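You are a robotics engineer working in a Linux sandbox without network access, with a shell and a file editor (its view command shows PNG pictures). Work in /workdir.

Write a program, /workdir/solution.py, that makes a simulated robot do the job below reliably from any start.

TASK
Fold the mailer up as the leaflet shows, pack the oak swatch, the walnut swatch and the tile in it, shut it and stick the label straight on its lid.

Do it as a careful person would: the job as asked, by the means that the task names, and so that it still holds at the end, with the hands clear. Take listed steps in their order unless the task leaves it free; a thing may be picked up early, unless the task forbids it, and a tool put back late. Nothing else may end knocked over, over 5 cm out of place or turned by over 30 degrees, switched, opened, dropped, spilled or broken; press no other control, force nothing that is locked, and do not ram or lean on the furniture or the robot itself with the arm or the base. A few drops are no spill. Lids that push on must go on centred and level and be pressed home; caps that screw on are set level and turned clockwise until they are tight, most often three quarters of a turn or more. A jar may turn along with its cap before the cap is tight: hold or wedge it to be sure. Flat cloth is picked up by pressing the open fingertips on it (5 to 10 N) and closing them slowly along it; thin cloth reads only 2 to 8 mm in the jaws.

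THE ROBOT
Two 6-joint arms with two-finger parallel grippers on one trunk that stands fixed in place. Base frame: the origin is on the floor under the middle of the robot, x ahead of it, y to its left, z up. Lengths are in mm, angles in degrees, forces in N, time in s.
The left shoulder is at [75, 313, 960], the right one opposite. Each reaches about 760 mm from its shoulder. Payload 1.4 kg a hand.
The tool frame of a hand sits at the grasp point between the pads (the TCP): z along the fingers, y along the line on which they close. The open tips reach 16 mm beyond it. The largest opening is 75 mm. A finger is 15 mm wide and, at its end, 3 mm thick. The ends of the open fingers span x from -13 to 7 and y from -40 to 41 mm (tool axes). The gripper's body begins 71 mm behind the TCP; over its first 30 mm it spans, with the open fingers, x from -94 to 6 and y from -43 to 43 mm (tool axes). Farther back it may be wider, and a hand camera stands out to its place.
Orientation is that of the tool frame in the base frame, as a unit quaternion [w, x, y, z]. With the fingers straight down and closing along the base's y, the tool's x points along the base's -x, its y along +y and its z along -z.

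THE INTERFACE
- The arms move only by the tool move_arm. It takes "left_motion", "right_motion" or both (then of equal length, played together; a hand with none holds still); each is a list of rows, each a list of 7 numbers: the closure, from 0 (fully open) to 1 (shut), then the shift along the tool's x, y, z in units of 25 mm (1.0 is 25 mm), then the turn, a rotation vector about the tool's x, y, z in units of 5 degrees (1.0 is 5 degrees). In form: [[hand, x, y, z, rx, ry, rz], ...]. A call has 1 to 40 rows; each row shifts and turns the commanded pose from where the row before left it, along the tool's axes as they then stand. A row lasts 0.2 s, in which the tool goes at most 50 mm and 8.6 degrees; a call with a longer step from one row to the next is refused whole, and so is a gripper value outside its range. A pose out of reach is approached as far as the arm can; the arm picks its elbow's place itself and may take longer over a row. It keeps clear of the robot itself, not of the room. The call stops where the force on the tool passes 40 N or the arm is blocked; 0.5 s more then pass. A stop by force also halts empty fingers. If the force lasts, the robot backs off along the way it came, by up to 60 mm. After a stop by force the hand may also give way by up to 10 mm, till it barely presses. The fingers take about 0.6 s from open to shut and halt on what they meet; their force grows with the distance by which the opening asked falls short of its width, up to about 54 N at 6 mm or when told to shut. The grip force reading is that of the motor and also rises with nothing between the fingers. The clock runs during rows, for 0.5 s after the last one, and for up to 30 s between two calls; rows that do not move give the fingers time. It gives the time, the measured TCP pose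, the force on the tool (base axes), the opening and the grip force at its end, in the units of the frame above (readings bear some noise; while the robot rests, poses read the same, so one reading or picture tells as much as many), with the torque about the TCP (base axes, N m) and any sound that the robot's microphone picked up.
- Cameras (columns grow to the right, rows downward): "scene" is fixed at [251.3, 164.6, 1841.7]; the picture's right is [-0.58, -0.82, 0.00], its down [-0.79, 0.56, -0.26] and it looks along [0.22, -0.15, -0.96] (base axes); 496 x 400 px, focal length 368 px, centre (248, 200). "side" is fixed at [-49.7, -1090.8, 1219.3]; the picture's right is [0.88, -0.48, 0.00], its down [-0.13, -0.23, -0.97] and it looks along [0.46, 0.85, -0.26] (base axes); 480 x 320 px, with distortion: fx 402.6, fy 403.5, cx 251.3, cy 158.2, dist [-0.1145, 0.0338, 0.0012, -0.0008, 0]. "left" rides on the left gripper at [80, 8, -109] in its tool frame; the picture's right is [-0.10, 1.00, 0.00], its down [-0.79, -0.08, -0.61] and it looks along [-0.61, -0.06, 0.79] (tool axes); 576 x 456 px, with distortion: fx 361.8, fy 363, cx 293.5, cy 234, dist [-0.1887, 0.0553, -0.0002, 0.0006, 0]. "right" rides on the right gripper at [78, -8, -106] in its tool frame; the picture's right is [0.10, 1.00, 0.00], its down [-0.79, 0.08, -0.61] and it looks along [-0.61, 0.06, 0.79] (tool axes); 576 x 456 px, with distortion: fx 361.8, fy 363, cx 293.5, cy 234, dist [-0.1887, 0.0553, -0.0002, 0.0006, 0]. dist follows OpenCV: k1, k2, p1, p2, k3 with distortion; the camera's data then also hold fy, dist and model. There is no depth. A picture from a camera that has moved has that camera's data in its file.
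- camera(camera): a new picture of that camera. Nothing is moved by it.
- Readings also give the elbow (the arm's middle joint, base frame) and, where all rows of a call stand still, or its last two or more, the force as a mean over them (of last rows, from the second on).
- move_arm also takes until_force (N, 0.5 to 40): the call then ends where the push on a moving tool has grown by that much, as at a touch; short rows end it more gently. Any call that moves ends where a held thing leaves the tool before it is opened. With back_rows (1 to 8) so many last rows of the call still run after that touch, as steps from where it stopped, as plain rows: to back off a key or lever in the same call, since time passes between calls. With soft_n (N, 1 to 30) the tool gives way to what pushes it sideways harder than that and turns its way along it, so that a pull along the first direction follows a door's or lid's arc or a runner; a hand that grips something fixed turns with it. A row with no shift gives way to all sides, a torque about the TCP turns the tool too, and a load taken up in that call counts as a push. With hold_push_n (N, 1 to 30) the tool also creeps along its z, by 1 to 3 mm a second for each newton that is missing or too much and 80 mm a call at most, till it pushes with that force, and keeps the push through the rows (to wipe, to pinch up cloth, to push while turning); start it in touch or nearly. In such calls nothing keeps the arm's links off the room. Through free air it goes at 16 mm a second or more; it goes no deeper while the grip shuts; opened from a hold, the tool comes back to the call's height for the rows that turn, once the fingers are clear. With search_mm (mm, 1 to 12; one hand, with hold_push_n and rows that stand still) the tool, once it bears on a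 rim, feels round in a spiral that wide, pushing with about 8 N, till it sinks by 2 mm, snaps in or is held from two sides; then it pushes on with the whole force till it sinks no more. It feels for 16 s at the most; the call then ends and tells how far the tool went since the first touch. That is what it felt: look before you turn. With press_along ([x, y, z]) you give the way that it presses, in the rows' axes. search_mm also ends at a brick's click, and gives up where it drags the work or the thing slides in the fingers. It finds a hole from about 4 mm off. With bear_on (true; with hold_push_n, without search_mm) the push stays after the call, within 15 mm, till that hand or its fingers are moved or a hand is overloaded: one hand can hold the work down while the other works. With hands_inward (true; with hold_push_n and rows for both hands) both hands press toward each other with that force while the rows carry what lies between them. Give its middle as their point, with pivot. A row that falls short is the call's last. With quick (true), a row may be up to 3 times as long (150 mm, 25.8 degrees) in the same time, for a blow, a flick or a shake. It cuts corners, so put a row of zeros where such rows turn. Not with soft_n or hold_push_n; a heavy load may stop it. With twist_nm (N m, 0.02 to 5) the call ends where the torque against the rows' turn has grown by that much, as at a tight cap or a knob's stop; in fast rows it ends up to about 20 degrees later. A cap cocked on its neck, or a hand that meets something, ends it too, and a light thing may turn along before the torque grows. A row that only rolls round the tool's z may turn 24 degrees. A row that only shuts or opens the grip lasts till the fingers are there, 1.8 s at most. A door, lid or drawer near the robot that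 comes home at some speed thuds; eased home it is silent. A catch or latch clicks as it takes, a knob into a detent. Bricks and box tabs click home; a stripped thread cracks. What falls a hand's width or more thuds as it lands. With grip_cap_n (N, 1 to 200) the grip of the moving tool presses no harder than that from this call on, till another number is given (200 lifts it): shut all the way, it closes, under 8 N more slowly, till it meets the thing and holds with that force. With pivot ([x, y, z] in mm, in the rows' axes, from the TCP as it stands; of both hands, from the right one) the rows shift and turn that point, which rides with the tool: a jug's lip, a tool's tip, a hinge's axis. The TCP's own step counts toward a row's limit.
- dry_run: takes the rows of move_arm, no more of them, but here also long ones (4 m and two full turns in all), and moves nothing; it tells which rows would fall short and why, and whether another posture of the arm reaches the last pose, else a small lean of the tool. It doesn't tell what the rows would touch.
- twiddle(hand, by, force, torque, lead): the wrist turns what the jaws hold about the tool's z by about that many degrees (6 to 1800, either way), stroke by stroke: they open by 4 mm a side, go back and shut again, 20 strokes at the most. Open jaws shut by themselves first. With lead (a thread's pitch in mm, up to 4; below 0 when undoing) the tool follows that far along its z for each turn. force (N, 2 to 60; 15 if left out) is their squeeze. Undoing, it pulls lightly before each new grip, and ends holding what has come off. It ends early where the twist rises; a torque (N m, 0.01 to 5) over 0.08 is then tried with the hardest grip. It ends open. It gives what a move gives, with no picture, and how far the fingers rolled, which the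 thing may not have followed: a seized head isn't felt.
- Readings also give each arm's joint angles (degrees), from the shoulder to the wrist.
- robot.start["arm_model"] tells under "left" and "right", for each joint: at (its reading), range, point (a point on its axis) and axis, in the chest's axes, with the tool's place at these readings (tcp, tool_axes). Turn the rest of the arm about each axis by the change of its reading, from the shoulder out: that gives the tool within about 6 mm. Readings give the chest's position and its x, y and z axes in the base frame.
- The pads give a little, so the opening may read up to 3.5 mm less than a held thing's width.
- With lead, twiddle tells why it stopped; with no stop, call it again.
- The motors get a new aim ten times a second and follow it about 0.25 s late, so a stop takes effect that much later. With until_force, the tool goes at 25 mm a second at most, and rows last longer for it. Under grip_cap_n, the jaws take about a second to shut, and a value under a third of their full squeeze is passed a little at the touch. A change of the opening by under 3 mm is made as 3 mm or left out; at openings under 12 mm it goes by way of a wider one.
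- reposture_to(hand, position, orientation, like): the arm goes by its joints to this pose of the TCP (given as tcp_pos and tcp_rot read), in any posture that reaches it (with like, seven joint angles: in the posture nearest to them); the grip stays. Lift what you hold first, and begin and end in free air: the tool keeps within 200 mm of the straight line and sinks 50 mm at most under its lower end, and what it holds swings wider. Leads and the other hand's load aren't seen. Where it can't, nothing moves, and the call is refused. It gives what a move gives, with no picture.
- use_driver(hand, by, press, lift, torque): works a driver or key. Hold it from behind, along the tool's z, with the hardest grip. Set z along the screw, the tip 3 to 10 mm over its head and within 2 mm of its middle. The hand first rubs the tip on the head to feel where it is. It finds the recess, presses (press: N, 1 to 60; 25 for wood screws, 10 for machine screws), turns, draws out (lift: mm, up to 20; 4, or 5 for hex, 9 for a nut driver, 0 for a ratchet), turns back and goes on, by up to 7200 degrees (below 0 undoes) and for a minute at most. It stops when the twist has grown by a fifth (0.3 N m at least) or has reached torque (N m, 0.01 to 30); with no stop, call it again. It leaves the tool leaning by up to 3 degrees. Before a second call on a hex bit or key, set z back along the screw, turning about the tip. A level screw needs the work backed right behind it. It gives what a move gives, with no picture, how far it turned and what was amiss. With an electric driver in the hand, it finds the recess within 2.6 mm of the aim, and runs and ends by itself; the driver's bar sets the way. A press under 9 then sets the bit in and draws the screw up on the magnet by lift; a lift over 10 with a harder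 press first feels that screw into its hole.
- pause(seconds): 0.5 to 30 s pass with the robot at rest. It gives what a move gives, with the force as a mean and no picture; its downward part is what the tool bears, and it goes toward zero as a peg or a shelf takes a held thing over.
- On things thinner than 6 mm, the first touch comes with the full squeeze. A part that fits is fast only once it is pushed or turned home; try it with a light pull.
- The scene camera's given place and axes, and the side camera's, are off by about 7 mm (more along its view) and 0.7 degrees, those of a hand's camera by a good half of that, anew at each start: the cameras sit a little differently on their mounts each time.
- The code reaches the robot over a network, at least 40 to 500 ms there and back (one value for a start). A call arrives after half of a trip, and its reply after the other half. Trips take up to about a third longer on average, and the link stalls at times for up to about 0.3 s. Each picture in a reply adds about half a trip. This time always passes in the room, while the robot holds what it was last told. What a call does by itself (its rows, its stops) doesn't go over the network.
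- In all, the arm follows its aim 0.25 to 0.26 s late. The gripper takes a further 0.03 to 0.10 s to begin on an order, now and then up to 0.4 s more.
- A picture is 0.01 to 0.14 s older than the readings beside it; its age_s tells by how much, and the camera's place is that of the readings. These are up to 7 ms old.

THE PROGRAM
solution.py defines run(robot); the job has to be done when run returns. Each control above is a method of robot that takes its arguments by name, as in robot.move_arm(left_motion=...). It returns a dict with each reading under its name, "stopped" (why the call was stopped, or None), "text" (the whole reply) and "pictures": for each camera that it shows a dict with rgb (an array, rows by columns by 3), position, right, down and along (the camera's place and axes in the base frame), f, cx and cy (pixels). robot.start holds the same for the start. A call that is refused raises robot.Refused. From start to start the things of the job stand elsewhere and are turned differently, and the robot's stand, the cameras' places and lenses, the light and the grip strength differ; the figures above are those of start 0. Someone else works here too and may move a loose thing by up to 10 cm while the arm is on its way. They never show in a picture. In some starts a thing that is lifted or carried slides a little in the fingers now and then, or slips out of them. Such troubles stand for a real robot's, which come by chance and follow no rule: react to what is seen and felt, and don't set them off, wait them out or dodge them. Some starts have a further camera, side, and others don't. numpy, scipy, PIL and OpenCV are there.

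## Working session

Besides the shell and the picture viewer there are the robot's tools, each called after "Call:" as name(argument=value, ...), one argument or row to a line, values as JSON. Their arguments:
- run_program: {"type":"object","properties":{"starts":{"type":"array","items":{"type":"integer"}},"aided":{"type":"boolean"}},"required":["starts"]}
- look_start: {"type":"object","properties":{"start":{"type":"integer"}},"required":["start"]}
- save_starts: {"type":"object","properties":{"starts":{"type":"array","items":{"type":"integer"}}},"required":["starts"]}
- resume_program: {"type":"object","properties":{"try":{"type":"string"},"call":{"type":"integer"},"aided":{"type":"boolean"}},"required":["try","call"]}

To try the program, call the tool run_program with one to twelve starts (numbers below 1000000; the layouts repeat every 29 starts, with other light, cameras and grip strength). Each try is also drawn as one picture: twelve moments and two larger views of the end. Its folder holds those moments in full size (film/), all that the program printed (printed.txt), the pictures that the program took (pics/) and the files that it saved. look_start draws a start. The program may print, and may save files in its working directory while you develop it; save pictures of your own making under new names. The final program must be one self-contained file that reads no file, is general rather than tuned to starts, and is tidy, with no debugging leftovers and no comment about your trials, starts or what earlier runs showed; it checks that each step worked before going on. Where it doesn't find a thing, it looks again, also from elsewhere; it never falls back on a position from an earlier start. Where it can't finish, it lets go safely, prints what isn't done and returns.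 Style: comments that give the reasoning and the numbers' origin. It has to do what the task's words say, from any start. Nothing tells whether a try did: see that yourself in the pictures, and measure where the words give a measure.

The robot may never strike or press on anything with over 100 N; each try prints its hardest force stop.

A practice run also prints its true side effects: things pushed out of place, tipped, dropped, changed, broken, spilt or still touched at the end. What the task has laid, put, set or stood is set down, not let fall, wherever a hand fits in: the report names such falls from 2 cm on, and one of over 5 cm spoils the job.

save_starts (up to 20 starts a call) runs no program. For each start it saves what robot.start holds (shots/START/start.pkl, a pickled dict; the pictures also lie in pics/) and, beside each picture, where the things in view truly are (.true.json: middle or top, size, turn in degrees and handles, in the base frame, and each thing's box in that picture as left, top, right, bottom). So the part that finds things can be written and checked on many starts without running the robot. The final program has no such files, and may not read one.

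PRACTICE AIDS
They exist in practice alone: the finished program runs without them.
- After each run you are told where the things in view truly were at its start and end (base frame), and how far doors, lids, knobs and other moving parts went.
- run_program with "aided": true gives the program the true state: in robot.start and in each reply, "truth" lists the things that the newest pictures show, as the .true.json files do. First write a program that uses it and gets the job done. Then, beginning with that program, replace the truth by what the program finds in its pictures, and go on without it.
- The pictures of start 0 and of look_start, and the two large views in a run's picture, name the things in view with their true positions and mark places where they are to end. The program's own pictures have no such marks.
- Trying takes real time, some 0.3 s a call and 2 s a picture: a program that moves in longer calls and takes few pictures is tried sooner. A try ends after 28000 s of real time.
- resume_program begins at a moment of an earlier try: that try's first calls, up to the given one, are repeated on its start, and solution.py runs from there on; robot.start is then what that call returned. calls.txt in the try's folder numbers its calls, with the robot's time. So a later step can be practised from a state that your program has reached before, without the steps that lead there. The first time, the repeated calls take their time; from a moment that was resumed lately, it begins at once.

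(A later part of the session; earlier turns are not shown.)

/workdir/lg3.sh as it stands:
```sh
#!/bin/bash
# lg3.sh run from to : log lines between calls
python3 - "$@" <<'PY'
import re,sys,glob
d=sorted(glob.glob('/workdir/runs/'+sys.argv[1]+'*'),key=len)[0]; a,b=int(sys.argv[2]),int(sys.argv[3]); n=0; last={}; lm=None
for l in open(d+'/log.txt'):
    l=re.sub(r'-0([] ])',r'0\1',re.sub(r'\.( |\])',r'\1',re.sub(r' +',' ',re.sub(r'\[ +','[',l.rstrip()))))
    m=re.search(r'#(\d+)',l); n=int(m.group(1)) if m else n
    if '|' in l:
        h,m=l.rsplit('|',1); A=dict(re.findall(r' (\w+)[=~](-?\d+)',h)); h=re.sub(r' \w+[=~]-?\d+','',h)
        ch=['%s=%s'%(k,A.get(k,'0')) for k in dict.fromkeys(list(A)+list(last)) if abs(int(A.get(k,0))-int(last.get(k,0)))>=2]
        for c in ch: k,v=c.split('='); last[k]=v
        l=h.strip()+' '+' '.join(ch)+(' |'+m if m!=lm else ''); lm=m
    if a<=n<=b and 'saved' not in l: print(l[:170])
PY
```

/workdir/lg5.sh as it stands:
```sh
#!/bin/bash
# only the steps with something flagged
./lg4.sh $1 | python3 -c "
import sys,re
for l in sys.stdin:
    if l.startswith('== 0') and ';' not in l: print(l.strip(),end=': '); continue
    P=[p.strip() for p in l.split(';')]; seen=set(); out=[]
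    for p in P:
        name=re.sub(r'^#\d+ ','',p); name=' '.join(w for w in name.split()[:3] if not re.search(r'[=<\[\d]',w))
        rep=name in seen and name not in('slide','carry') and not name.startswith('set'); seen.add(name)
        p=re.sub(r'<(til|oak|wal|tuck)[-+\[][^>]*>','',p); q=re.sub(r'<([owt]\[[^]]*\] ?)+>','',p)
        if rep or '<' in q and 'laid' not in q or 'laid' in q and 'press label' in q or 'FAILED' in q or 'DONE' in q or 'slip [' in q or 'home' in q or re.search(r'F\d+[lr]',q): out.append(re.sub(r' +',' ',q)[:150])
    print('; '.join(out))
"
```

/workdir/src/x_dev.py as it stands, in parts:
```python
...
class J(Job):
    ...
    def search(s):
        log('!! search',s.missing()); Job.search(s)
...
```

Call:
run_program(
  starts=[21,22,23,24,25,26,27,28,0],
  aided=true,
)

```text
start 21: the program ran to its end; ended at 1588 s after 788 calls; force stops 0; side effects: none; picture: runs/078_start21/film.png
truly, at the start (base frame, mm): mailer middle [455.0, -24.0, 741.0], turned -65.0 degrees; oak swatch middle [634.0, 306.0, 748.0], turned -15.0 degrees; mailer inside top [459.0, -23.0, 743.0], turned -65.0 degrees; walnut swatch middle [397.0, 325.0, 748.0], turned 115.0 degrees; tile middle [636.0, 400.0, 748.0], turned 28.0 degrees; label middle [584.0, -357.0, 815.0], turned -106.0 degrees; mailer left front ear middle [328.0, 43.0, 741.0], turned to -0.0 degrees (shut 90.0, open 0.0); mailer front wall middle [376.0, -62.0, 741.0], turned to 0.0 degrees (shut 90.0, open 0.0); mailer left outer wall middle [402.0, 89.0, 741.0], turned to -0.0 degrees (shut 90.0, open 0.0); mailer right front ear middle [426.0, -165.0, 741.0], turned to -0.0 degrees (shut 90.0, open 0.0); mailer left wall top middle [387.0, 120.0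, 741.0], turned to 0.0 degrees (shut 90.0, open 0.0); mailer left inner wall middle [372.0, 151.0, 741.0], turned to 0.0 degrees (shut 90.0, open 0.0); mailer right outer wall middle [509.0, -137.0, 741.0], turned to -0.0 degrees (shut 90.0, open 0.0); mailer left back ear middle [485.0, 117.0, 741.0], turned to 0.0 degrees (shut 90.0, open 0.0); mailer back wall middle [535.0, 13.0, 741.0], turned to -0.0 degrees (shut 90.0, open 0.0); mailer right wall top middle [524.0, -169.0, 741.0], turned to 0.0 degrees (shut 90.0, open 0.0)
truly, at the end (base frame, mm): mailer middle [384.0, 16.0, 741.0], turned -83.0 degrees; oak swatch middle [383.0, 67.0, 751.0], turned 5.0 degrees; mailer inside top [388.0, 16.0, 743.0], turned -83.0 degrees; walnut swatch middle [387.0, -26.0, 751.0], turned -174.0 degrees; tile middle [382.0, 20.0, 751.0], turned 6.0 degrees; label middle [383.0, -4.0, 804.0], turned -83.0 degrees; mailer left wall top middle [372.0, 105.0, 805.0], turned to 82.2 degrees (shut 90.0, open 0.0); mailer left outer wall middle [372.0, 108.0, 773.0], turned to 89.6 degrees (shut 90.0, open 0.0); mailer left front ear middle [341.0, 101.0, 772.0], turned to 89.5 degrees (shut 90.0, open 0.0); mailer left lid wing middle [374.0, 97.0, 779.0], turned to 91.5 degrees (shut 90.0, open 0.0); mailer left inner wall middle [373.0, 101.0, 774.0], turned to 97.1 degrees (shut 90.0, open 0.0); mailer right wall top middle [395.0, -74.0, 805.0], turned to 88.7 degrees (shut 90.0, open 0.0); mailer left back ear middle [403.0, 109.0, 771.0], turned to 89.5 degrees (shut 90.0, open 0.0); mailer right front ear middle [364.0, -78.0, 772.0], turned to 89.5 degrees (shut 90.0, open 0.0); mailer right outer wall middle [396.0, -77.0, 773.0], turned to 89.6 degrees (shut 90.0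, open 0.0); mailer right lid wing middle [395.0, -64.0, 779.0], turned to 93.6 degrees (shut 90.0, open 0.0)
truly, parts that move: mailer left front ear turns from 90 (shut) to 0 (open) degrees: -0 at the start, -22.8 to 147.8 on the way, 89.5 at the end; mailer front wall turns from 90 (shut) to 0 (open) degrees: 0 at the start, 0 to 144.7 on the way, 89.4 at the end; mailer left outer wall turns from 90 (shut) to 0 (open) degrees: -0 at the start, -6.5 to 90.4 on the way, 89.6 at the end; mailer right front ear turns from 90 (shut) to 0 (open) degrees: -0 at the start, -22.8 to 149 on the way, 89.5 at the end; mailer left wall top turns from 90 (shut) to 0 (open) degrees: 0 at the start, -0.4 to 99 on the way, 82.2 at the end; mailer left inner wall turns from 90 (shut) to 0 (open) degrees: 0 at the start, 0 to 109.3 on the way, 97.1 at the end; mailer right outer wall turns from 90 (shut) to 0 (open) degrees: -0 at the start, -5.6 to 90.4 on the way, 89.6 at the end; mailer left back ear turns from 90 (shut) to 0 (open) degrees: 0 at the start, -27.9 to 148.1 on the way, 89.5 at the end

start 22: the program ran to its end; ended at 1770 s after 878 calls; force stops 4, the hardest at 40 N; side effects: none; picture: runs/078_start22/film.png
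truly, at the start (base frame, mm): mailer middle [446.0, 17.0, 741.0], turned -92.0 degrees; oak swatch middle [395.0, 412.0, 748.0], turned 103.0 degrees; mailer inside top [450.0, 17.0, 743.0], turned -92.0 degrees; walnut swatch middle [376.0, 301.0, 748.0], turned 10.0 degrees; tile middle [484.0, 297.0, 748.0], turned 77.0 degrees; label middle [570.0, -349.0, 815.0], turned -77.0 degrees; mailer right front ear middle [356.0, -95.0, 741.0], turned to -0.0 degrees (shut 90.0, open 0.0); mailer front wall middle [359.0, 20.0, 741.0], turned to 0.0 degrees (shut 90.0, open 0.0); mailer right outer wall middle [442.0, -107.0, 741.0], turned to -0.0 degrees (shut 90.0, open 0.0); mailer left front ear middle [364.0, 135.0, 741.0], turned to -0.0 degrees (shut 90.0, open 0.0); mailer right wall top middle [441.0, -142.0, 741.0], turned to 0.0 degrees (shut 90.0, open 0.0); mailer right inner wall middle [440.0, -177.0, 741.0], turned to 0.0 degrees (shut 90.0, open 0.0); mailer left inner wall middle [453.0, 211.0, 741.0], turned to 0.0 degrees (shut 90.0, open 0.0); mailer left wall top middle [452.0, 177.0, 741.0], turned to 0.0 degrees (shut 90.0, open 0.0); mailer left outer wall middle [451.0, 142.0, 741.0], turned to -0.0 degrees (shut 90.0, open 0.0); mailer right back ear middle [529.0, -100.0, 741.0], turned to 0.0 degrees (shut 90.0, open 0.0)
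truly, at the end (base frame, mm): mailer middle [395.0, 32.0, 741.0], turned -83.0 degrees; oak swatch middle [391.0, 86.0, 751.0], turned 3.0 degrees; mailer inside top [399.0, 32.0, 743.0], turned -83.0 degrees; walnut swatch middle [398.0, -7.0, 751.0], turned 3.0 degrees; tile middle [403.0, 40.0, 751.0], turned 3.0 degrees; label middle [398.0, 16.0, 804.0], turned -83.0 degrees; mailer left wall top middle [384.0, 121.0, 805.0], turned to 88.2 degrees (shut 90.0, open 0.0); mailer left outer wall middle [384.0, 124.0, 773.0], turned to 89.6 degrees (shut 90.0, open 0.0); mailer left front ear middle [353.0, 117.0, 772.0], turned to 89.5 degrees (shut 90.0, open 0.0); mailer left lid wing middle [386.0, 113.0, 779.0], turned to 90.4 degrees (shut 90.0, open 0.0); mailer left inner wall middle [385.0, 117.0, 774.0], turned to 91.2 degrees (shut 90.0, open 0.0); mailer left back ear middle [415.0, 125.0, 771.0], turned to 89.5 degrees (shut 90.0, open 0.0); mailer right wall top middle [406.0, -58.0, 805.0], turned to 89.6 degrees (shut 90.0, open 0.0); mailer right front ear middle [375.0, -62.0, 772.0], turned to 89.5 degrees (shut 90.0, open 0.0); mailer right outer wall middle [407.0, -61.0, 773.0], turned to 89.6 degrees (shut 90.0, open 0.0); mailer right inner wall middle [406.0, -54.0, 774.0], turned to 89.7 degrees (shut 90.0, open 0.0)
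truly, parts that move: mailer right front ear turns from 90 (shut) to 0 (open) degrees: -0 at the start, -27.9 to 148.4 on the way, 89.5 at the end; mailer front wall turns from 90 (shut) to 0 (open) degrees: 0 at the start, 0 to 147.1 on the way, 89.2 at the end; mailer right outer wall turns from 90 (shut) to 0 (open) degrees: -0 at the start, -6.6 to 90.4 on the way, 89.6 at the end; mailer left front ear turns from 90 (shut) to 0 (open) degrees: -0 at the start, -27.9 to 149.1 on the way, 89.5 at the end; mailer right wall top turns from 90 (shut) to 0 (open) degrees: 0 at the start, -0.4 to 99.5 on the way, 89.6 at the end; mailer right inner wall turns from 90 (shut) to 0 (open) degrees: 0 at the start, -0.1 to 110.2 on the way, 89.7 at the end; mailer left inner wall turns from 90 (shut) to 0 (open) degrees: 0 at the start, 0 to 107.3 on the way, 91.2 at the end; mailer left wall top turns from 90 (shut) to 0 (open) degrees: 0 at the start, -0.4 to 99.1 on the way, 88.2 at the end

start 23: the program ran to its end; ended at 1777 s after 893 calls; force stops 3, the hardest at 40 N; side effects: none; picture: runs/078_start23/film.png
truly, at the start (base frame, mm): mailer middle [458.0, -124.0, 741.0], turned 7.0 degrees; oak swatch middle [354.0, 212.0, 748.0], turned 62.0 degrees; mailer inside top [458.0, -120.0, 743.0], turned 7.0 degrees; walnut swatch middle [540.0, 224.0, 748.0], turned 103.0 degrees; tile middle [404.0, 331.0, 748.0], turned -85.0 degrees; label middle [330.0, -382.0, 815.0], turned -90.0 degrees; mailer left front ear middle [355.0, -225.0, 741.0], turned to -0.0 degrees (shut 90.0, open 0.0); mailer left outer wall middle [334.0, -140.0, 741.0], turned to -0.0 degrees (shut 90.0, open 0.0); mailer left wall top middle [300.0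, -145.0, 741.0], turned to -0.0 degrees (shut 90.0, open 0.0); mailer left inner wall middle [266.0, -149.0, 741.0], turned to -0.0 degrees (shut 90.0, open 0.0); mailer front wall middle [470.0, -211.0, 741.0], turned to 0.0 degrees (shut 90.0, open 0.0); mailer left back ear middle [333.0, -53.0, 741.0], turned to 0.0 degrees (shut 90.0, open 0.0); label feeder middle [378.0, -382.0, 777.0], turned -90.0 degrees; mailer back wall middle [447.0, -37.0, 741.0], turned to -0.0 degrees (shut 90.0, open 0.0); mailer left lid wing middle [331.0, 35.0, 741.0], turned to 0.0 degrees (shut 90.0, open 0.0); mailer right front ear middle [583.0, -195.0, 741.0], turned to -0.0 degrees (shut 90.0, open 0.0)
truly, at the end (base frame, mm): mailer middle [391.0, 19.0, 741.0], turned -88.0 degrees; oak swatch middle [389.0, 69.0, 751.0], turned -1.0 degrees; mailer inside top [395.0, 19.0, 743.0], turned -88.0 degrees; walnut swatch middle [404.0, -24.0, 751.0], turned 180.0 degrees; tile middle [400.0, 23.0, 751.0], turned 180.0 degrees; label middle [386.0, -1.0, 804.0], turned -89.0 degrees; label feeder middle [378.0, -382.0, 777.0], turned -90.0 degrees; mailer left wall top middle [388.0, 109.0, 805.0], turned to 83.5 degrees (shut 90.0, open 0.0); mailer right wall top middle [393.0, -71.0, 805.0], turned to 83.8 degrees (shut 90.0, open 0.0); mailer left front ear middle [356.0, 108.0, 772.0], turned to 89.5 degrees (shut 90.0, open 0.0); mailer left outer wall middle [388.0, 112.0, 773.0], turned to 89.6 degrees (shut 90.0, open 0.0); mailer left lid wing middle [389.0, 100.0, 779.0], turned to 92.6 degrees (shut 90.0, open 0.0); mailer left inner wall middle [388.0, 105.0, 774.0], turned to 95.8 degrees (shut 90.0, open 0.0); mailer left back ear middle [419.0, 110.0, 771.0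], turned to 89.5 degrees (shut 90.0, open 0.0); mailer right front ear middle [362.0, -72.0, 772.0], turned to 89.5 degrees (shut 90.0, open 0.0); mailer right outer wall middle [393.0, -75.0, 773.0], turned to 89.6 degrees (shut 90.0, open 0.0)
truly, parts that move: mailer left front ear turns from 90 (shut) to 0 (open) degrees: -0 at the start, -23.7 to 149.5 on the way, 89.5 at the end; mailer left outer wall turns from 90 (shut) to 0 (open) degrees: -0 at the start, -6.6 to 90.4 on the way, 89.6 at the end; mailer left wall top turns from 90 (shut) to 0 (open) degrees: -0 at the start, -0.4 to 98.8 on the way, 83.5 at the end; mailer left inner wall turns from 90 (shut) to 0 (open) degrees: -0 at the start, -0 to 111.1 on the way, 95.8 at the end; mailer front wall turns from 90 (shut) to 0 (open) degrees: 0 at the start, 0 to 145 on the way, 89.3 at the end; mailer left back ear turns from 90 (shut) to 0 (open) degrees: 0 at the start, -26.9 to 148.3 on the way, 89.5 at the end; mailer back wall turns from 90 (shut) to 0 (open) degrees: -0 at the start, -0.1 to 146.1 on the way, 91.1 at the end; mailer left lid wing turns from 90 (shut) to 0 (open) degrees: 0 at the start, -2.5 to 157.9 on the way, 92.6 at the end

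start 24: the program ran to its end; ended at 1912 s after 919 calls; force stops 0; side effects: none; picture: runs/078_start24/film.png
truly, at the start (base frame, mm): mailer middle [342.0, -80.0, 741.0], turned -49.0 degrees; oak swatch middle [268.0, 284.0, 748.0], turned -49.0 degrees; mailer inside top [345.0, -77.0, 743.0], turned -49.0 degrees; walnut swatch middle [414.0, 423.0, 748.0], turned 169.0 degrees; tile middle [553.0, 198.0, 748.0], turned -3.0 degrees; label middle [459.0, -377.0, 815.0], turned -92.0 degrees; mailer front wall middle [276.0, -138.0, 741.0], turned to 0.0 degrees (shut 90.0, open 0.0); mailer back wall middle [408.0, -22.0, 741.0], turned to -0.0 degrees (shut 90.0, open 0.0); mailer left outer wall middle [259.0, 14.0, 741.0], turned to -0.0 degrees (shut 90.0, open 0.0); mailer left front ear middle [201.0, -51.0, 741.0], turned to -0.0 degrees (shut 90.0, open 0.0); mailer right outer wall middle [424.0, -174.0, 741.0], turned to -0.0 degrees (shut 90.0, open 0.0); mailer right front ear middle [353.0, -223.0, 741.0], turned to -0.0 degrees (shut 90.0, open 0.0); mailer left back ear middle [331.0, 64.0, 741.0], turned to 0.0 degrees (shut 90.0, open 0.0); mailer left wall top middle [236.0, 40.0, 741.0], turned to 0.0 degrees (shut 90.0, open 0.0); mailer right back ear middle [483.0, -109.0, 741.0], turned to 0.0 degrees (shut 90.0, open 0.0); mailer right wall top middle [447.0, -200.0, 741.0], turned to 0.0 degrees (shut 90.0, open 0.0)
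truly, at the end (base frame, mm): mailer middle [393.0, 20.0, 741.0], turned -86.0 degrees; oak swatch middle [389.0, 67.0, 751.0], turned 3.0 degrees; mailer inside top [397.0, 20.0, 743.0], turned -86.0 degrees; walnut swatch middle [401.0, -24.0, 751.0], turned -177.0 degrees; tile middle [404.0, 22.0, 751.0], turned 3.0 degrees; label middle [395.0, -1.0, 804.0], turned -85.0 degrees; mailer left wall top middle [386.0, 109.0, 805.0], turned to 84.1 degrees (shut 90.0, open 0.0); mailer left front ear middle [355.0, 107.0, 772.0], turned to 89.5 degrees (shut 90.0, open 0.0); mailer left outer wall middle [386.0, 113.0, 773.0], turned to 89.6 degrees (shut 90.0, open 0.0); mailer left lid wing middle [388.0, 101.0, 779.0], turned to 92.1 degrees (shut 90.0, open 0.0); mailer left inner wall middle [387.0, 106.0, 774.0], turned to 95.2 degrees (shut 90.0, open 0.0); mailer right wall top middle [400.0, -70.0, 805.0], turned to 84.0 degrees (shut 90.0, open 0.0); mailer left back ear middle [417.0, 112.0, 771.0], turned to 89.5 degrees (shut 90.0, open 0.0); mailer right front ear middle [368.0, -73.0, 772.0], turned to 89.5 degrees (shut 90.0, open 0.0); label feeder middle [507.0, -378.0, 777.0], turned -91.0 degrees; mailer right outer wall middle [400.0, -74.0, 773.0], turned to 89.6 degrees (shut 90.0, open 0.0)
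truly, parts that move: mailer front wall turns from 90 (shut) to 0 (open) degrees: 0 at the start, 0 to 144.9 on the way, 89.3 at the end; mailer back wall turns from 90 (shut) to 0 (open) degrees: -0 at the start, -1.4 to 143.6 on the way, 91.1 at the end; mailer left outer wall turns from 90 (shut) to 0 (open) degrees: -0 at the start, -7.2 to 90.4 on the way, 89.6 at the end; mailer left front ear turns from 90 (shut) to 0 (open) degrees: -0 at the start, -23.4 to 149.4 on the way, 89.5 at the end; mailer right outer wall turns from 90 (shut) to 0 (open) degrees: -0 at the start, -6.6 to 90.4 on the way, 89.6 at the end; mailer right front ear turns from 90 (shut) to 0 (open) degrees: -0 at the start, -23.4 to 149.5 on the way, 89.5 at the end; mailer left back ear turns from 90 (shut) to 0 (open) degrees: 0 at the start, -20 to 148.3 on the way, 89.5 at the end; mailer left wall top turns from 90 (shut) to 0 (open) degrees: 0 at the start, -0.4 to 99 on the way, 84.1 at the end

start 25: the program ran to its end; ended at 2070 s after 924 calls; force stops 2, the hardest at 40 N; side effects: none; picture: runs/078_start25/film.png
truly, at the start (base frame, mm): mailer middle [403.0, 66.0, 741.0], turned -112.0 degrees; oak swatch middle [320.0, 369.0, 748.0], turned 15.0 degrees; mailer inside top [407.0, 64.0, 743.0], turned -112.0 degrees; walnut swatch middle [493.0, 365.0, 748.0], turned -89.0 degrees; tile middle [608.0, 337.0, 748.0], turned 166.0 degrees; label middle [382.0, -307.0, 815.0], turned -120.0 degrees; label feeder middle [424.0, -331.0, 777.0], turned -120.0 degrees; mailer right inner wall middle [330.0, -114.0, 741.0], turned to 0.0 degrees (shut 90.0, open 0.0); mailer right wall top middle [343.0, -82.0, 741.0], turned to 0.0 degrees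 (shut 90.0, open 0.0); mailer right outer wall middle [356.0, -50.0, 741.0], turned to -0.0 degrees (shut 90.0, open 0.0); mailer right back ear middle [440.0, -73.0, 741.0], turned to 0.0 degrees (shut 90.0, open 0.0); mailer right lid wing middle [526.0, -98.0, 741.0], turned to 0.0 degrees (shut 90.0, open 0.0); mailer left front ear middle [367.0, 205.0, 741.0], turned to -0.0 degrees (shut 90.0, open 0.0); mailer right front ear middle [280.0, -8.0, 741.0], turned to -0.0 degrees (shut 90.0, open 0.0)
truly, at the end (base frame, mm): mailer middle [395.0, 17.0, 741.0], turned -88.0 degrees; oak swatch middle [392.0, 69.0, 751.0], turned -2.0 degrees; mailer inside top [399.0, 17.0, 743.0], turned -88.0 degrees; walnut swatch middle [393.0, -23.0, 751.0], turned 178.0 degrees; tile middle [390.0, 23.0, 751.0], turned 178.0 degrees; label middle [396.0, -1.0, 804.0], turned -88.0 degrees; label feeder middle [424.0, -331.0, 777.0], turned -120.0 degrees; mailer left wall top middle [391.0, 107.0, 805.0], turned to 83.6 degrees (shut 90.0, open 0.0); mailer right wall top middle [399.0, -73.0, 805.0], turned to 89.5 degrees (shut 90.0, open 0.0); mailer left front ear middle [359.0, 106.0, 772.0], turned to 89.5 degrees (shut 90.0, open 0.0); mailer left outer wall middle [391.0, 110.0, 773.0], turned to 89.6 degrees (shut 90.0, open 0.0); mailer left lid wing middle [393.0, 98.0, 779.0], turned to 92.2 degrees (shut 90.0, open 0.0); mailer left inner wall middle [391.0, 103.0, 774.0], turned to 95.7 degrees (shut 90.0, open 0.0); mailer left back ear middle [422.0, 108.0, 771.0], turned to 89.5 degrees (shut 90.0, open 0.0); mailer right front ear middle [367.0, -75.0, 772.0], turned to 89.5 degrees (shut 90.0, open 0.0); mailer right outer wall middle [399.0, -77.0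, 773.0], turned to 89.6 degrees (shut 90.0, open 0.0)
truly, parts that move: mailer right inner wall turns from 90 (shut) to 0 (open) degrees: 0 at the start, -0.2 to 103.1 on the way, 89.8 at the end; mailer right wall top turns from 90 (shut) to 0 (open) degrees: 0 at the start, -0.4 to 99.4 on the way, 89.5 at the end; mailer right outer wall turns from 90 (shut) to 0 (open) degrees: -0 at the start, -9.7 to 90.4 on the way, 89.6 at the end; mailer right back ear turns from 90 (shut) to 0 (open) degrees: 0 at the start, -14.4 to 148.5 on the way, 89.5 at the end; mailer right lid wing turns from 90 (shut) to 0 (open) degrees: 0 at the start, -2 to 159.9 on the way, 93.5 at the end; mailer left front ear turns from 90 (shut) to 0 (open) degrees: -0 at the start, -19.5 to 149.9 on the way, 89.5 at the end; mailer right front ear turns from 90 (shut) to 0 (open) degrees: -0 at the start, -19.5 to 148.7 on the way, 89.5 at the end; mailer front wall turns from 90 (shut) to 0 (open) degrees: 0 at the start, 0 to 143.8 on the way, 89.3 at the end

start 26: the program ran to its end; ended at 1848 s after 927 calls; force stops 1, the hardest at 40 N; side effects: none; picture: runs/078_start26/film.png
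truly, at the start (base frame, mm): mailer middle [435.0, -36.0, 741.0], turned 161.0 degrees; oak swatch middle [289.0, 338.0, 748.0], turned 35.0 degrees; mailer inside top [434.0, -40.0, 743.0], turned 161.0 degrees; walnut swatch middle [280.0, 242.0, 748.0], turned 52.0 degrees; tile middle [416.0, 237.0, 748.0], turned -6.0 degrees; label middle [373.0, -480.0, 815.0], turned -90.0 degrees; mailer right back ear middle [298.0, -80.0, 741.0], turned to 0.0 degrees (shut 90.0, open 0.0); mailer right front ear middle [355.0, 84.0, 741.0], turned to -0.0 degrees (shut 90.0, open 0.0); mailer right lid wing middle [278.0, -166.0, 741.0], turned to 0.0 degrees (shut 90.0, open 0.0); mailer back wall middle [406.0, -119.0, 741.0], turned to -0.0 degrees (shut 90.0, open 0.0); mailer right outer wall middle [317.0, 5.0, 741.0], turned to -0.0 degrees (shut 90.0, open 0.0); mailer right wall top middle [284.0, 17.0, 741.0], turned to 0.0 degrees (shut 90.0, open 0.0); mailer right inner wall middle [252.0, 28.0, 741.0], turned to 0.0 degrees (shut 90.0, open 0.0); mailer lid middle [378.0, -201.0, 741.0], turned to -0.0 degrees (shut 90.0, open 0.0); mailer front wall middle [464.0, 47.0, 741.0], turned to 0.0 degrees (shut 90.0, open 0.0); mailer tuck flap middle [351.0, -279.0, 741.0], turned to -0.0 degrees (shut 90.0, open 0.0)
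truly, at the end (base frame, mm): mailer middle [403.0, 8.0, 741.0], turned -93.0 degrees; oak swatch middle [404.0, 56.0, 751.0], turned -4.0 degrees; mailer inside top [407.0, 7.0, 743.0], turned -93.0 degrees; walnut swatch middle [401.0, -36.0, 751.0], turned -3.0 degrees; tile middle [406.0, 10.0, 751.0], turned -4.0 degrees; label middle [400.0, -11.0, 804.0], turned -93.0 degrees; mailer left wall top middle [408.0, 98.0, 805.0], turned to 86.4 degrees (shut 90.0, open 0.0); mailer right wall top middle [399.0, -82.0, 805.0], turned to 89.5 degrees (shut 90.0, open 0.0); mailer left front ear middle [376.0, 99.0, 772.0], turned to 89.5 degrees (shut 90.0, open 0.0); mailer left outer wall middle [408.0, 101.0, 773.0], turned to 89.6 degrees (shut 90.0, open 0.0); mailer left lid wing middle [409.0, 88.0, 779.0], turned to 92.9 degrees (shut 90.0, open 0.0); mailer left inner wall middle [408.0, 94.0, 774.0], turned to 92.9 degrees (shut 90.0, open 0.0); mailer right front ear middle [367.0, -81.0, 772.0], turned to 89.5 degrees (shut 90.0, open 0.0); mailer right outer wall middle [398.0, -86.0, 773.0], turned to 89.6 degrees (shut 90.0, open 0.0); mailer left back ear middle [439.0, 96.0, 771.0], turned to 89.5 degrees (shut 90.0, open 0.0); mailer right lid wing middle [400.0, -74.0, 779.0], turned to 91.4 degrees (shut 90.0, open 0.0)
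truly, parts that move: mailer right back ear turns from 90 (shut) to 0 (open) degrees: 0 at the start, -15 to 148 on the way, 89.5 at the end; mailer right front ear turns from 90 (shut) to 0 (open) degrees: -0 at the start, -27.9 to 149.3 on the way, 89.5 at the end; mailer right lid wing turns from 90 (shut) to 0 (open) degrees: 0 at the start, -1.8 to 154.5 on the way, 91.4 at the end; mailer back wall turns from 90 (shut) to 0 (open) degrees: -0 at the start, -0.1 to 146 on the way, 91.1 at the end; mailer right outer wall turns from 90 (shut) to 0 (open) degrees: -0 at the start, -6.1 to 90.4 on the way, 89.6 at the end; mailer right wall top turns from 90 (shut) to 0 (open) degrees: 0 at the start, -0.5 to 99.2 on the way, 89.5 at the end; mailer right inner wall turns from 90 (shut) to 0 (open) degrees: 0 at the start, 0 to 103 on the way, 89.8 at the end; mailer lid turns from 90 (shut) to 0 (open) degrees: -0 at the start, -86 to 91.4 on the way, 91.3 at the end
Trying to pack the walnut swatch: the walnut swatch has been moved.

start 27: the program ran to its end; ended at 1844 s after 885 calls; force stops 2, the hardest at 40 N; side effects: none; picture: runs/078_start27/film.png
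truly, at the start (base frame, mm): mailer middle [389.0, -92.0, 741.0], turned 65.0 degrees; oak swatch middle [415.0, 200.0, 748.0], turned -157.0 degrees; mailer inside top [386.0, -91.0, 743.0], turned 65.0 degrees; walnut swatch middle [430.0, 313.0, 748.0], turned 47.0 degrees; tile middle [291.0, 223.0, 748.0], turned -26.0 degrees; label middle [340.0, -345.0, 815.0], turned -119.0 degrees; mailer left back ear middle [262.0, -160.0, 741.0], turned to 0.0 degrees (shut 90.0, open 0.0); mailer back wall middle [309.0, -55.0, 741.0], turned to -0.0 degrees (shut 90.0, open 0.0); mailer right lid wing middle [275.0, 77.0, 741.0], turned to 0.0 degrees (shut 90.0, open 0.0); mailer left outer wall middle [336.0, -206.0, 741.0], turned to -0.0 degrees (shut 90.0, open 0.0); mailer right back ear middle [359.0, 48.0, 741.0], turned to 0.0 degrees (shut 90.0, open 0.0); mailer left lid wing middle [186.0, -114.0, 741.0], turned to 0.0 degrees (shut 90.0, open 0.0); mailer left wall top middle [322.0, -237.0, 741.0], turned to 0.0 degrees (shut 90.0, open 0.0); mailer lid middle [231.0, -19.0, 741.0], turned to -0.0 degrees (shut 90.0, open 0.0); mailer left inner wall middle [307.0, -268.0, 741.0], turned to 0.0 degrees (shut 90.0, open 0.0); mailer left front ear middle [419.0, -233.0, 741.0], turned to -0.0 degrees (shut 90.0, open 0.0)
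truly, at the end (base frame, mm): mailer middle [371.0, 11.0, 741.0], turned -86.0 degrees; oak swatch middle [373.0, 63.0, 751.0], turned 180.0 degrees; mailer inside top [375.0, 11.0, 743.0], turned -86.0 degrees; walnut swatch middle [370.0, -30.0, 751.0], turned 0.0 degrees; tile middle [370.0, 16.0, 751.0], turned 0.0 degrees; label middle [375.0, -13.0, 805.0], turned -85.0 degrees; label feeder middle [381.0, -368.0, 777.0], turned -120.0 degrees; mailer left wall top middle [365.0, 101.0, 804.0], turned to 91.8 degrees (shut 90.0, open 0.0); mailer right wall top middle [378.0, -79.0, 805.0], turned to 88.8 degrees (shut 90.0, open 0.0); mailer left outer wall middle [364.0, 104.0, 773.0], turned to 89.6 degrees (shut 90.0, open 0.0); mailer left front ear middle [333.0, 98.0, 772.0], turned to 89.5 degrees (shut 90.0, open 0.0); mailer left lid wing middle [366.0, 91.0, 780.0], turned to 93.4 degrees (shut 90.0, open 0.0); mailer left inner wall middle [365.0, 97.0, 773.0], turned to 87.5 degrees (shut 90.0, open 0.0); mailer left back ear middle [395.0, 103.0, 771.0], turned to 89.5 degrees (shut 90.0, open 0.0); mailer right front ear middle [347.0, -82.0, 772.0], turned to 89.5 degrees (shut 90.0, open 0.0); mailer right outer wall middle [379.0, -83.0, 773.0], turned to 89.6 degrees (shut 90.0, open 0.0)
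truly, parts that move: mailer left back ear turns from 90 (shut) to 0 (open) degrees: 0 at the start, -22.8 to 148.4 on the way, 89.5 at the end; mailer back wall turns from 90 (shut) to 0 (open) degrees: -0 at the start, -0.1 to 144.7 on the way, 91 at the end; mailer right lid wing turns from 90 (shut) to 0 (open) degrees: 0 at the start, -2.3 to 157.2 on the way, 92.3 at the end; mailer left outer wall turns from 90 (shut) to 0 (open) degrees: -0 at the start, -8.4 to 90.4 on the way, 89.6 at the end; mailer right back ear turns from 90 (shut) to 0 (open) degrees: 0 at the start, -13.3 to 146.8 on the way, 89.5 at the end; mailer left lid wing turns from 90 (shut) to 0 (open) degrees: 0 at the start, -1.8 to 159.8 on the way, 93.4 at the end; mailer left wall top turns from 90 (shut) to 0 (open) degrees: 0 at the start, -0.4 to 99.2 on the way, 91.8 at the end; mailer lid turns from 90 (shut) to 0 (open) degrees: -0 at the start, -84.1 to 91.4 on the way, 90.8 at the end
Trying to set the oak swatch aside: the oak swatch has been moved.

start 28: the program ran to its end; ended at 2470 s after 1145 calls; force stops 1, the hardest at 40 N; side effects: none; picture: runs/078_start28/film.png
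truly, at the start (base frame, mm): mailer middle [332.0, 24.0, 741.0], turned -87.0 degrees; oak swatch middle [568.0, 296.0, 748.0], turned 144.0 degrees; mailer inside top [336.0, 24.0, 743.0], turned -87.0 degrees; walnut swatch middle [284.0, 295.0, 748.0], turned 113.0 degrees; tile middle [292.0, 408.0, 748.0], turned 107.0 degrees; label middle [395.0, -359.0, 815.0], turned -64.0 degrees; mailer left inner wall middle [322.0, 218.0, 741.0], turned to 0.0 degrees (shut 90.0, open 0.0); mailer right front ear middle [252.0, -96.0, 741.0], turned to -0.0 degrees (shut 90.0, open 0.0); mailer front wall middle [245.0, 19.0, 741.0], turned to 0.0 degrees (shut 90.0, open 0.0); mailer left wall top middle [323.0, 183.0, 741.0], turned to 0.0 degrees (shut 90.0, open 0.0); mailer right outer wall middle [339.0, -101.0, 741.0], turned to -0.0 degrees (shut 90.0, open 0.0); mailer left outer wall middle [325.0, 149.0, 741.0], turned to -0.0 degrees (shut 90.0, open 0.0); mailer right wall top middle [341.0, -136.0, 741.0], turned to 0.0 degrees (shut 90.0, open 0.0); mailer left front ear middle [239.0, 134.0, 741.0], turned to -0.0 degrees (shut 90.0, open 0.0); mailer right inner wall middle [343.0, -170.0, 741.0], turned to 0.0 degrees (shut 90.0, open 0.0); mailer left back ear middle [412.0, 143.0, 741.0], turned to 0.0 degrees (shut 90.0, open 0.0)
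truly, at the end (base frame, mm): mailer middle [382.0, 2.0, 741.0], turned -85.0 degrees; oak swatch middle [379.0, 53.0, 751.0], turned -176.0 degrees; mailer inside top [386.0, 2.0, 743.0], turned -85.0 degrees; walnut swatch middle [372.0, -41.0, 751.0], turned -176.0 degrees; tile middle [382.0, 6.0, 751.0], turned 3.0 degrees; label middle [389.0, -19.0, 811.0], turned -86.0 degrees; mailer left inner wall middle [372.0, 117.0, 810.0], turned to 54.8 degrees (shut 90.0, open 0.0); mailer left wall top middle [370.0, 142.0, 787.0], turned to 45.3 degrees (shut 90.0, open 0.0); label feeder middle [439.0, -338.0, 777.0], turned -64.0 degrees; mailer right wall top middle [389.0, -88.0, 805.0], turned to 84.2 degrees (shut 90.0, open 0.0); mailer left outer wall middle [372.0, 118.0, 763.0], turned to 42.0 degrees (shut 90.0, open 0.0); mailer left lid wing middle [373.0, 82.0, 787.0], turned to 92.5 degrees (shut 90.0, open 0.0); mailer right front ear middle [357.0, -91.0, 772.0], turned to 89.5 degrees (shut 90.0, open 0.0); mailer left front ear middle [342.0, 91.0, 772.0], turned to 85.1 degrees (shut 90.0, open 0.0); mailer right lid wing middle [386.0, -78.0, 787.0], turned to 95.4 degrees (shut 90.0, open 0.0); mailer right outer wall middle [389.0, -91.0, 773.0], turned to 89.6 degrees (shut 90.0, open 0.0)
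truly, parts that move: mailer left inner wall turns from 90 (shut) to 0 (open) degrees: 0 at the start, 0 to 112 on the way, 54.8 at the end; mailer right front ear turns from 90 (shut) to 0 (open) degrees: -0 at the start, -19.8 to 148.8 on the way, 89.5 at the end; mailer front wall turns from 90 (shut) to 0 (open) degrees: 0 at the start, 0 to 143.6 on the way, 88.3 at the end; mailer left wall top turns from 90 (shut) to 0 (open) degrees: 0 at the start, -0.4 to 98.4 on the way, 45.3 at the end; mailer right outer wall turns from 90 (shut) to 0 (open) degrees: -0 at the start, -8.1 to 90.4 on the way, 89.6 at the end; mailer left outer wall turns from 90 (shut) to 0 (open) degrees: -0 at the start, -6.8 to 90.4 on the way, 42 at the end; mailer right wall top turns from 90 (shut) to 0 (open) degrees: 0 at the start, -0.4 to 96.1 on the way, 84.2 at the end; mailer left front ear turns from 90 (shut) to 0 (open) degrees: -0 at the start, -19.8 to 149.2 on the way, 85.1 at the end
Trying to push the samples together: something is in the left hand's way.
Trying to carry the mailer into place: the mailer has been moved.
Trying to carry the mailer into place: the mailer has been moved.
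Trying to set the oak swatch aside: no free way for the left hand.
Trying to set the oak swatch aside: no free way for the left hand.
Trying to set the oak swatch aside: the oak swatch has been moved.
Trying to set the oak swatch aside: no free way for the left hand.
Trying to set the oak swatch aside: the oak swatch has been moved.

start 0: the program ran to its end; ended at 1676 s after 852 calls; force stops 1, the hardest at 40 N; side effects: none; picture: runs/078_start0/film.png
truly, at the start (base frame, mm): mailer middle [438.0, -3.0, 741.0], turned -88.0 degrees; oak swatch middle [640.0, 194.0, 748.0], turned 129.0 degrees; mailer inside top [442.0, -2.0, 743.0], turned -88.0 degrees; walnut swatch middle [683.0, 360.0, 748.0], turned 10.0 degrees; tile middle [446.0, 298.0, 748.0], turned 61.0 degrees; label middle [642.0, -330.0, 815.0], turned -105.0 degrees; mailer front wall middle [350.0, -5.0, 741.0], turned to -0.0 degrees (shut 90.0, open 0.0); mailer right front ear middle [355.0, -120.0, 741.0], turned to -0.0 degrees (shut 90.0, open 0.0); mailer left front ear middle [348.0, 110.0, 741.0], turned to -0.0 degrees (shut 90.0, open 0.0); mailer right outer wall middle [442.0, -127.0, 741.0], turned to -0.0 degrees (shut 90.0, open 0.0); mailer right wall top middle [443.0, -162.0, 741.0], turned to 0.0 degrees (shut 90.0, open 0.0); mailer right inner wall middle [444.0, -197.0, 741.0], turned to 0.0 degrees (shut 90.0, open 0.0); mailer left outer wall middle [434.0, 122.0, 741.0], turned to -0.0 degrees (shut 90.0, open 0.0); mailer back wall middle [526.0, 0.0, 741.0], turned to -0.0 degrees (shut 90.0, open 0.0); mailer right back ear middle [528.0, -115.0, 741.0], turned to 0.0 degrees (shut 90.0, open 0.0); mailer left wall top middle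 [433.0, 157.0, 741.0], turned to 0.0 degrees (shut 90.0, open 0.0)
truly, at the end (base frame, mm): mailer middle [397.0, 14.0, 741.0], turned -83.0 degrees; oak swatch middle [399.0, 62.0, 751.0], turned -175.0 degrees; mailer inside top [401.0, 14.0, 743.0], turned -83.0 degrees; walnut swatch middle [409.0, -30.0, 751.0], turned 5.0 degrees; tile middle [396.0, 16.0, 751.0], turned 5.0 degrees; label middle [396.0, -8.0, 804.0], turned -83.0 degrees; mailer left wall top middle [387.0, 103.0, 805.0], turned to 83.8 degrees (shut 90.0, open 0.0); mailer right wall top middle [408.0, -76.0, 804.0], turned to 91.4 degrees (shut 90.0, open 0.0); mailer left front ear middle [356.0, 100.0, 772.0], turned to 89.5 degrees (shut 90.0, open 0.0); mailer left outer wall middle [387.0, 107.0, 773.0], turned to 89.6 degrees (shut 90.0, open 0.0); mailer left inner wall middle [388.0, 100.0, 774.0], turned to 95.5 degrees (shut 90.0, open 0.0); mailer left lid wing middle [389.0, 94.0, 779.0], turned to 93.5 degrees (shut 90.0, open 0.0); mailer right front ear middle [376.0, -79.0, 772.0], turned to 89.5 degrees (shut 90.0, open 0.0); mailer left back ear middle [418.0, 107.0, 771.0], turned to 89.5 degrees (shut 90.0, open 0.0); mailer right outer wall middle [408.0, -79.0, 773.0], turned to 89.6 degrees (shut 90.0, open 0.0); mailer right lid wing middle [407.0, -67.0, 779.0], turned to 91.8 degrees (shut 90.0, open 0.0)
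truly, parts that move: mailer front wall turns from 90 (shut) to 0 (open) degrees: -0 at the start, -0 to 145.4 on the way, 89.3 at the end; mailer right front ear turns from 90 (shut) to 0 (open) degrees: -0 at the start, -24.8 to 149.8 on the way, 89.5 at the end; mailer left front ear turns from 90 (shut) to 0 (open) degrees: -0 at the start, -24.8 to 148.2 on the way, 89.5 at the end; mailer right outer wall turns from 90 (shut) to 0 (open) degrees: -0 at the start, -7.4 to 90.4 on the way, 89.6 at the end; mailer right wall top turns from 90 (shut) to 0 (open) degrees: 0 at the start, -0.4 to 99.5 on the way, 91.4 at the end; mailer right inner wall turns from 90 (shut) to 0 (open) degrees: 0 at the start, 0 to 99.3 on the way, 88 at the end; mailer left outer wall turns from 90 (shut) to 0 (open) degrees: -0 at the start, -8.9 to 90.4 on the way, 89.6 at the end; mailer back wall turns from 90 (shut) to 0 (open) degrees: -0 at the start, -0.1 to 145.7 on the way, 91.1 at the end
```

```bash
cd /workdir && sed -i "s/q=re.sub(r'<(\[owt\]/p=re.sub(r'<(til|oak|wal|tuck)[-+\\\\[][^>]*>','',p); q=re.sub(r'<([owt]/" lg5.sh && ./lg5.sh
```

```text
== 078_start0: #134 slide Lw=-3 <share0.80>; #150 lift front 's edge F=16 <share0.80>; == slip [-2.2 -5.6 0 ] 0.6 <laid[21 -1]-0.2>; #805 press label on F823l <laid[21 -2]-0.1>; == DONE
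== 078_start21: == slip [-1 -5.4 0 ] 0.8 <laid[19 -2]-0.6>; #742 press label on <laid[19 -2]-0.9>; == DONE
== 078_start22: #126 slide F134l F135l F136l off[16, 5, 0]; #395 roll left F423r B=89 Lo=90 Lt=90 Li=90; == slip [-3 -1.6 0 ] 0.8 <laid[16 0]-0.2>; #831 press label on <laid[16 0]-0.1>; == DONE
== 078_start23: == slip [3.3 -0.9 0 ] -0.1 <laid[20 -4]-0.5>; #843 press label on F850l F857l F870l <laid[21 -4]-0.3>; == DONE
== 078_start24: #167 lift front 's edge F=22 Rw=0; == slip [-0.7 -1 0 ] 1.2 <laid[21 1]0.2>; #872 press label on <laid[21 1]0.2>; == DONE
== 078_start25: #182 front F207l F=83 RFe=-5 LFe=-6 off[5, 19, 4]; == slip [-2.5 -5.5 0 ] 0.9 tuck=85 <laid[19 1]-0.5>; #877 press label on F903l <laid[19 1]-0.3>; == DONE
== 078_start26: #145 slide F155l Lw=0 off[1, 8, 11]; #583 pack walnut <trouble #585 walnut swatch has been moved> ; #598 pack walnut ; == slip [-1.4 -0.4 0 ] 0.6 tuck=85 <laid[20 -1]-0.4>; #881 press label on <laid[20 -2]-0.2>; == DONE
== 078_start27: #58 set oak <trouble #60 oak swatch has been moved>; #231 back F248r B=78 lid=-43 RBe=-10 Rw=-3 LBe=-11 Lw=-6 tuck=0 ; #364 roll left F389r B=89 Lo=90 Lt=90 Li=90; == slip [1.2 -2.5 0 ] 0.7 <#827 right hand out of reach, approached as far as arm can row 6 (row > <laid[23 3]0.3>; #839 press label on <laid[23 3]0.3>; == DONE
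== 078_start28: #131 slide F139l; #450 roll right lid=-47 Ro=90 Rt=90 Ri=90 Lw=-3 <share0.80>; #652 push samples together <trouble #660 something is in left hand's way> off[14, -20, 8] <share0.80 o[-55 3] w[53 -1] t[0 7]>; #673 carry <trouble #675 mailer has been moved> Rw=-3 off[18, 3, 0]; #688 carry <trouble #690 mailer has been moved> tuck=12 <share0.80>; #731 push samples together ; #822 set oak <trouble #822 no free way for left hand> ; #833 set oak <trouble #833 no free way for left hand> ; #844 set oak <trouble #846 oak swatch has been moved> off[36, 19, -4]; #888 set oak <trouble #888 no free way for left hand> ; #899 set oak <trouble #901 oak swatch has been moved> <#903 left hand out of reach, approached as far as arm can row 5 (row 5> off[-18, -8, -3]; #1031 shut lid lid=91 tuck=84 <lid+8>; == slip [-0.6 0.4 0 ] 0.7 lid=81 tuck=92 <laid[19 9]-0.3>; #1081 press lid home lid=92 tuck=84 <lid+8 laid[19 6]-0.3>; #1099 press label on <lid+8 laid[19 6]-0.3>; == DONE
```

```bash
cd /workdir && grep "^look" runs/078_start28/log.txt | sed -n '/roll_side/,$p' | cut -c1-175 | sed 's/[RL][FB]e=[0-9]* //g' | head -12; grep -n "Lo=" runs/078_start28/log.txt | grep "^[0-9]*:#" | python3 -c "
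import sys,re
last=None
for l in sys.stdin:
    m=[re.search(k+r'[=~](-?\d+)',l) for k in ('Lo','Lt','Li')]; v=[int(x[1]) if x else 0 for x in m]
    if last is None or max(abs(a-b) for a,b in zip(v,last))>3: print(l.split(':')[1][:26],v,end='; '); last=v
"; echo; ./lg3.sh 078_start28 652 661 | cut -c1-130
```

```text
look roll_side F=85 B=89 lid=-46 tuck=8 Rw=-2 Lo=90 Lt=90 Li=90 Lw=-1 | 408 31 0 y281 off [3.3 3.5] 8.3
look carry F=88 B=87 lid=-45 tuck=7 Ro=1 Rw=-2 Lo=90 Lt=90 Li=90 Lw=-2 | 388 98 0 y263 off [-2.6 -0.6] -0.1
look roll_side F=90 B=90 lid=-47 tuck=8 Ro=90 Rt=90 Ri=90 Rw=-2 Lo=90 Lt=90 Li=90 Lw=-3 | 380 98 0 y261 off [ 0.7 -7.2] -1.9
look carry F=90 B=90 lid=-47 tuck=9 Ro=90 Rt=90 Ri=90 Rw=-1 Lo=90 Lt=90 Li=90 Lw=-2 | 386 2 0 y271 off [-6.9 -1.8] -0.1
look pack F=90 B=90 lid=-47 tuck=9 Ro=90 Rt=90 Ri=90 Rw=-1 Lo=90 Lt=90 Li=90 Lw=-2 | 386 3 0 y271 off [-1.5 -0. ] -0.0
look pack F=90 B=90 lid=-47 tuck=9 Ro=90 Rt=90 Ri=90 Rw=-2 Lo=90 Lt=90 Li=90 Lw=-2 | 386 3 0 y271 off [-0.2 -0. ] 0.0
look pack F=90 B=90 lid=-47 tuck=9 Ro=90 Rt=90 Ri=90 Rw=-1 Lo=90 Lt=90 Li=90 Lw=-3 | 386 3 0 y271 off [-0.  -0.1] -0.0
look gather F=90 B=90 lid=-47 tuck=9 Ro=90 Rt=90 Ri=90 Rw=-2 Lo=90 Lt=90 Li=90 Lw=-4 | 366 -10 0 y279 off [ 13.6 -20.3] 7.7
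look carry F=90 B=90 lid=-47 tuck=9 Ro=90 Rt=90 Ri=90 Rw=-3 Lo=90 Lt=90 Li=90 Lw=-3 | 395 -117 0 y291 off [18.   3.2] 0.4
look carry F=90 B=90 lid=-48 tuck=12 Ro=90 Rt=90 Ri=90 Rw=-1 Lo=90 Lt=90 Li=90 Lw=-1 | 402 -157 0 y301 off [3.8 2.2] -1.4
look carry F=90 B=90 lid=-47 tuck=9 Ro=90 Rt=90 Ri=90 Rw=-1 Lo=90 Lt=90 Li=90 Lw=-3 | 389 -5 0 y271 off [-0.2  0.5] 0.0
look gather F=90 B=90 lid=-47 tuck=10 Ro=90 Rt=90 Ri=90 Rw=-1 Lo=90 Lt=90 Li=90 Lw=-3 | 389 -6 0 y271 off [1.  0.6] 0.1
#295 fold_ear r [ 59. -40. [-3, 1, 1]; #308 fold_ear r [122.  63. [-7, 2, 3]; #354 fold_ear l [-125.   6 [2, 0, 0]; #386 roll_side r [87. 24.  [7, 4, 4]; #387 roll_side l [-91.  -2 [90, 12, 10]; #388 roll_to l [-70.   1.  [90, 48, 14]; #389 settled l [-73.  -0.  [90, 52, 12]; #392 roll_to l [-68.   0.  [89, 86, 11]; #393 settled l [-70.  -0.  [86, 90, 11]; #394 roll_to l [-67.   0.  [89, 87, 34]; #395 settled l [-70.   0.  [88, 93, 33]; #397 roll_to l [-77.   0.  [90, 98, 57]; #398 settled l [-79.   0.  [90, 98, 62]; #399 roll_to l [-83.   1.  [89, 72, 102]; #403 roll_side l [-86.   7 [90, 70, 109]; #491 let_go l [-93.  26.   [87, 67, 82]; #492 let_go l [-94.  19.   [79, 55, 66]; #507 settled l [-49. -64.  [52, 53, 64]; #521 let_go l [-52. -60.   [48, 52, 67]; #660 settled l [-82.  16.  [48, 48, 72]; #661 withdraw l [-92.  16. [48, 45, 76]; #676 withdraw l [-143.  -5 [40, 56, 54]; #691 withdraw l [-113.  -4 [42, 62, 60]; #692 withdraw l [-142.  -3 [40, 56, 62]; #719 let_go l [-52. -59.   [36, 57, 66]; #720 let_go l [-54. -63.   [40, 55, 65]; #847 withdraw l [-112.   2 [39, 62, 61]; #848 withdraw l [-136.  -2 [40, 56, 64]; #876 let_go l [-52. -73.   [36, 56, 69]; #877 let_go l [-60. -82.   [40, 56, 67]; #916 settled l [-49. -64.  [39, 44, 54]; 
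>> #652 push the samples together
#655 settled l [-78 12 94] e[-1 1 0] F[-3 -2 -1] o0 B=88 Lo=48 Rt=86 Lt=52 Ri=94 Li=67 | 390 7 741 y-89 t0
#656 approach l [-81 17 69] e[-4 5 35] F[-1 -3 12] o0 
#660 settled l [-82 16 67] e[-5 5 33] F[2 -4 24] o0 Lt=48 Li=72
!! trouble #660 something is in the left hand's way
#661 withdraw l [-92 16 73] e[-10 0 6] F[2 -4 26] o24 Lt=45 Li=76
```

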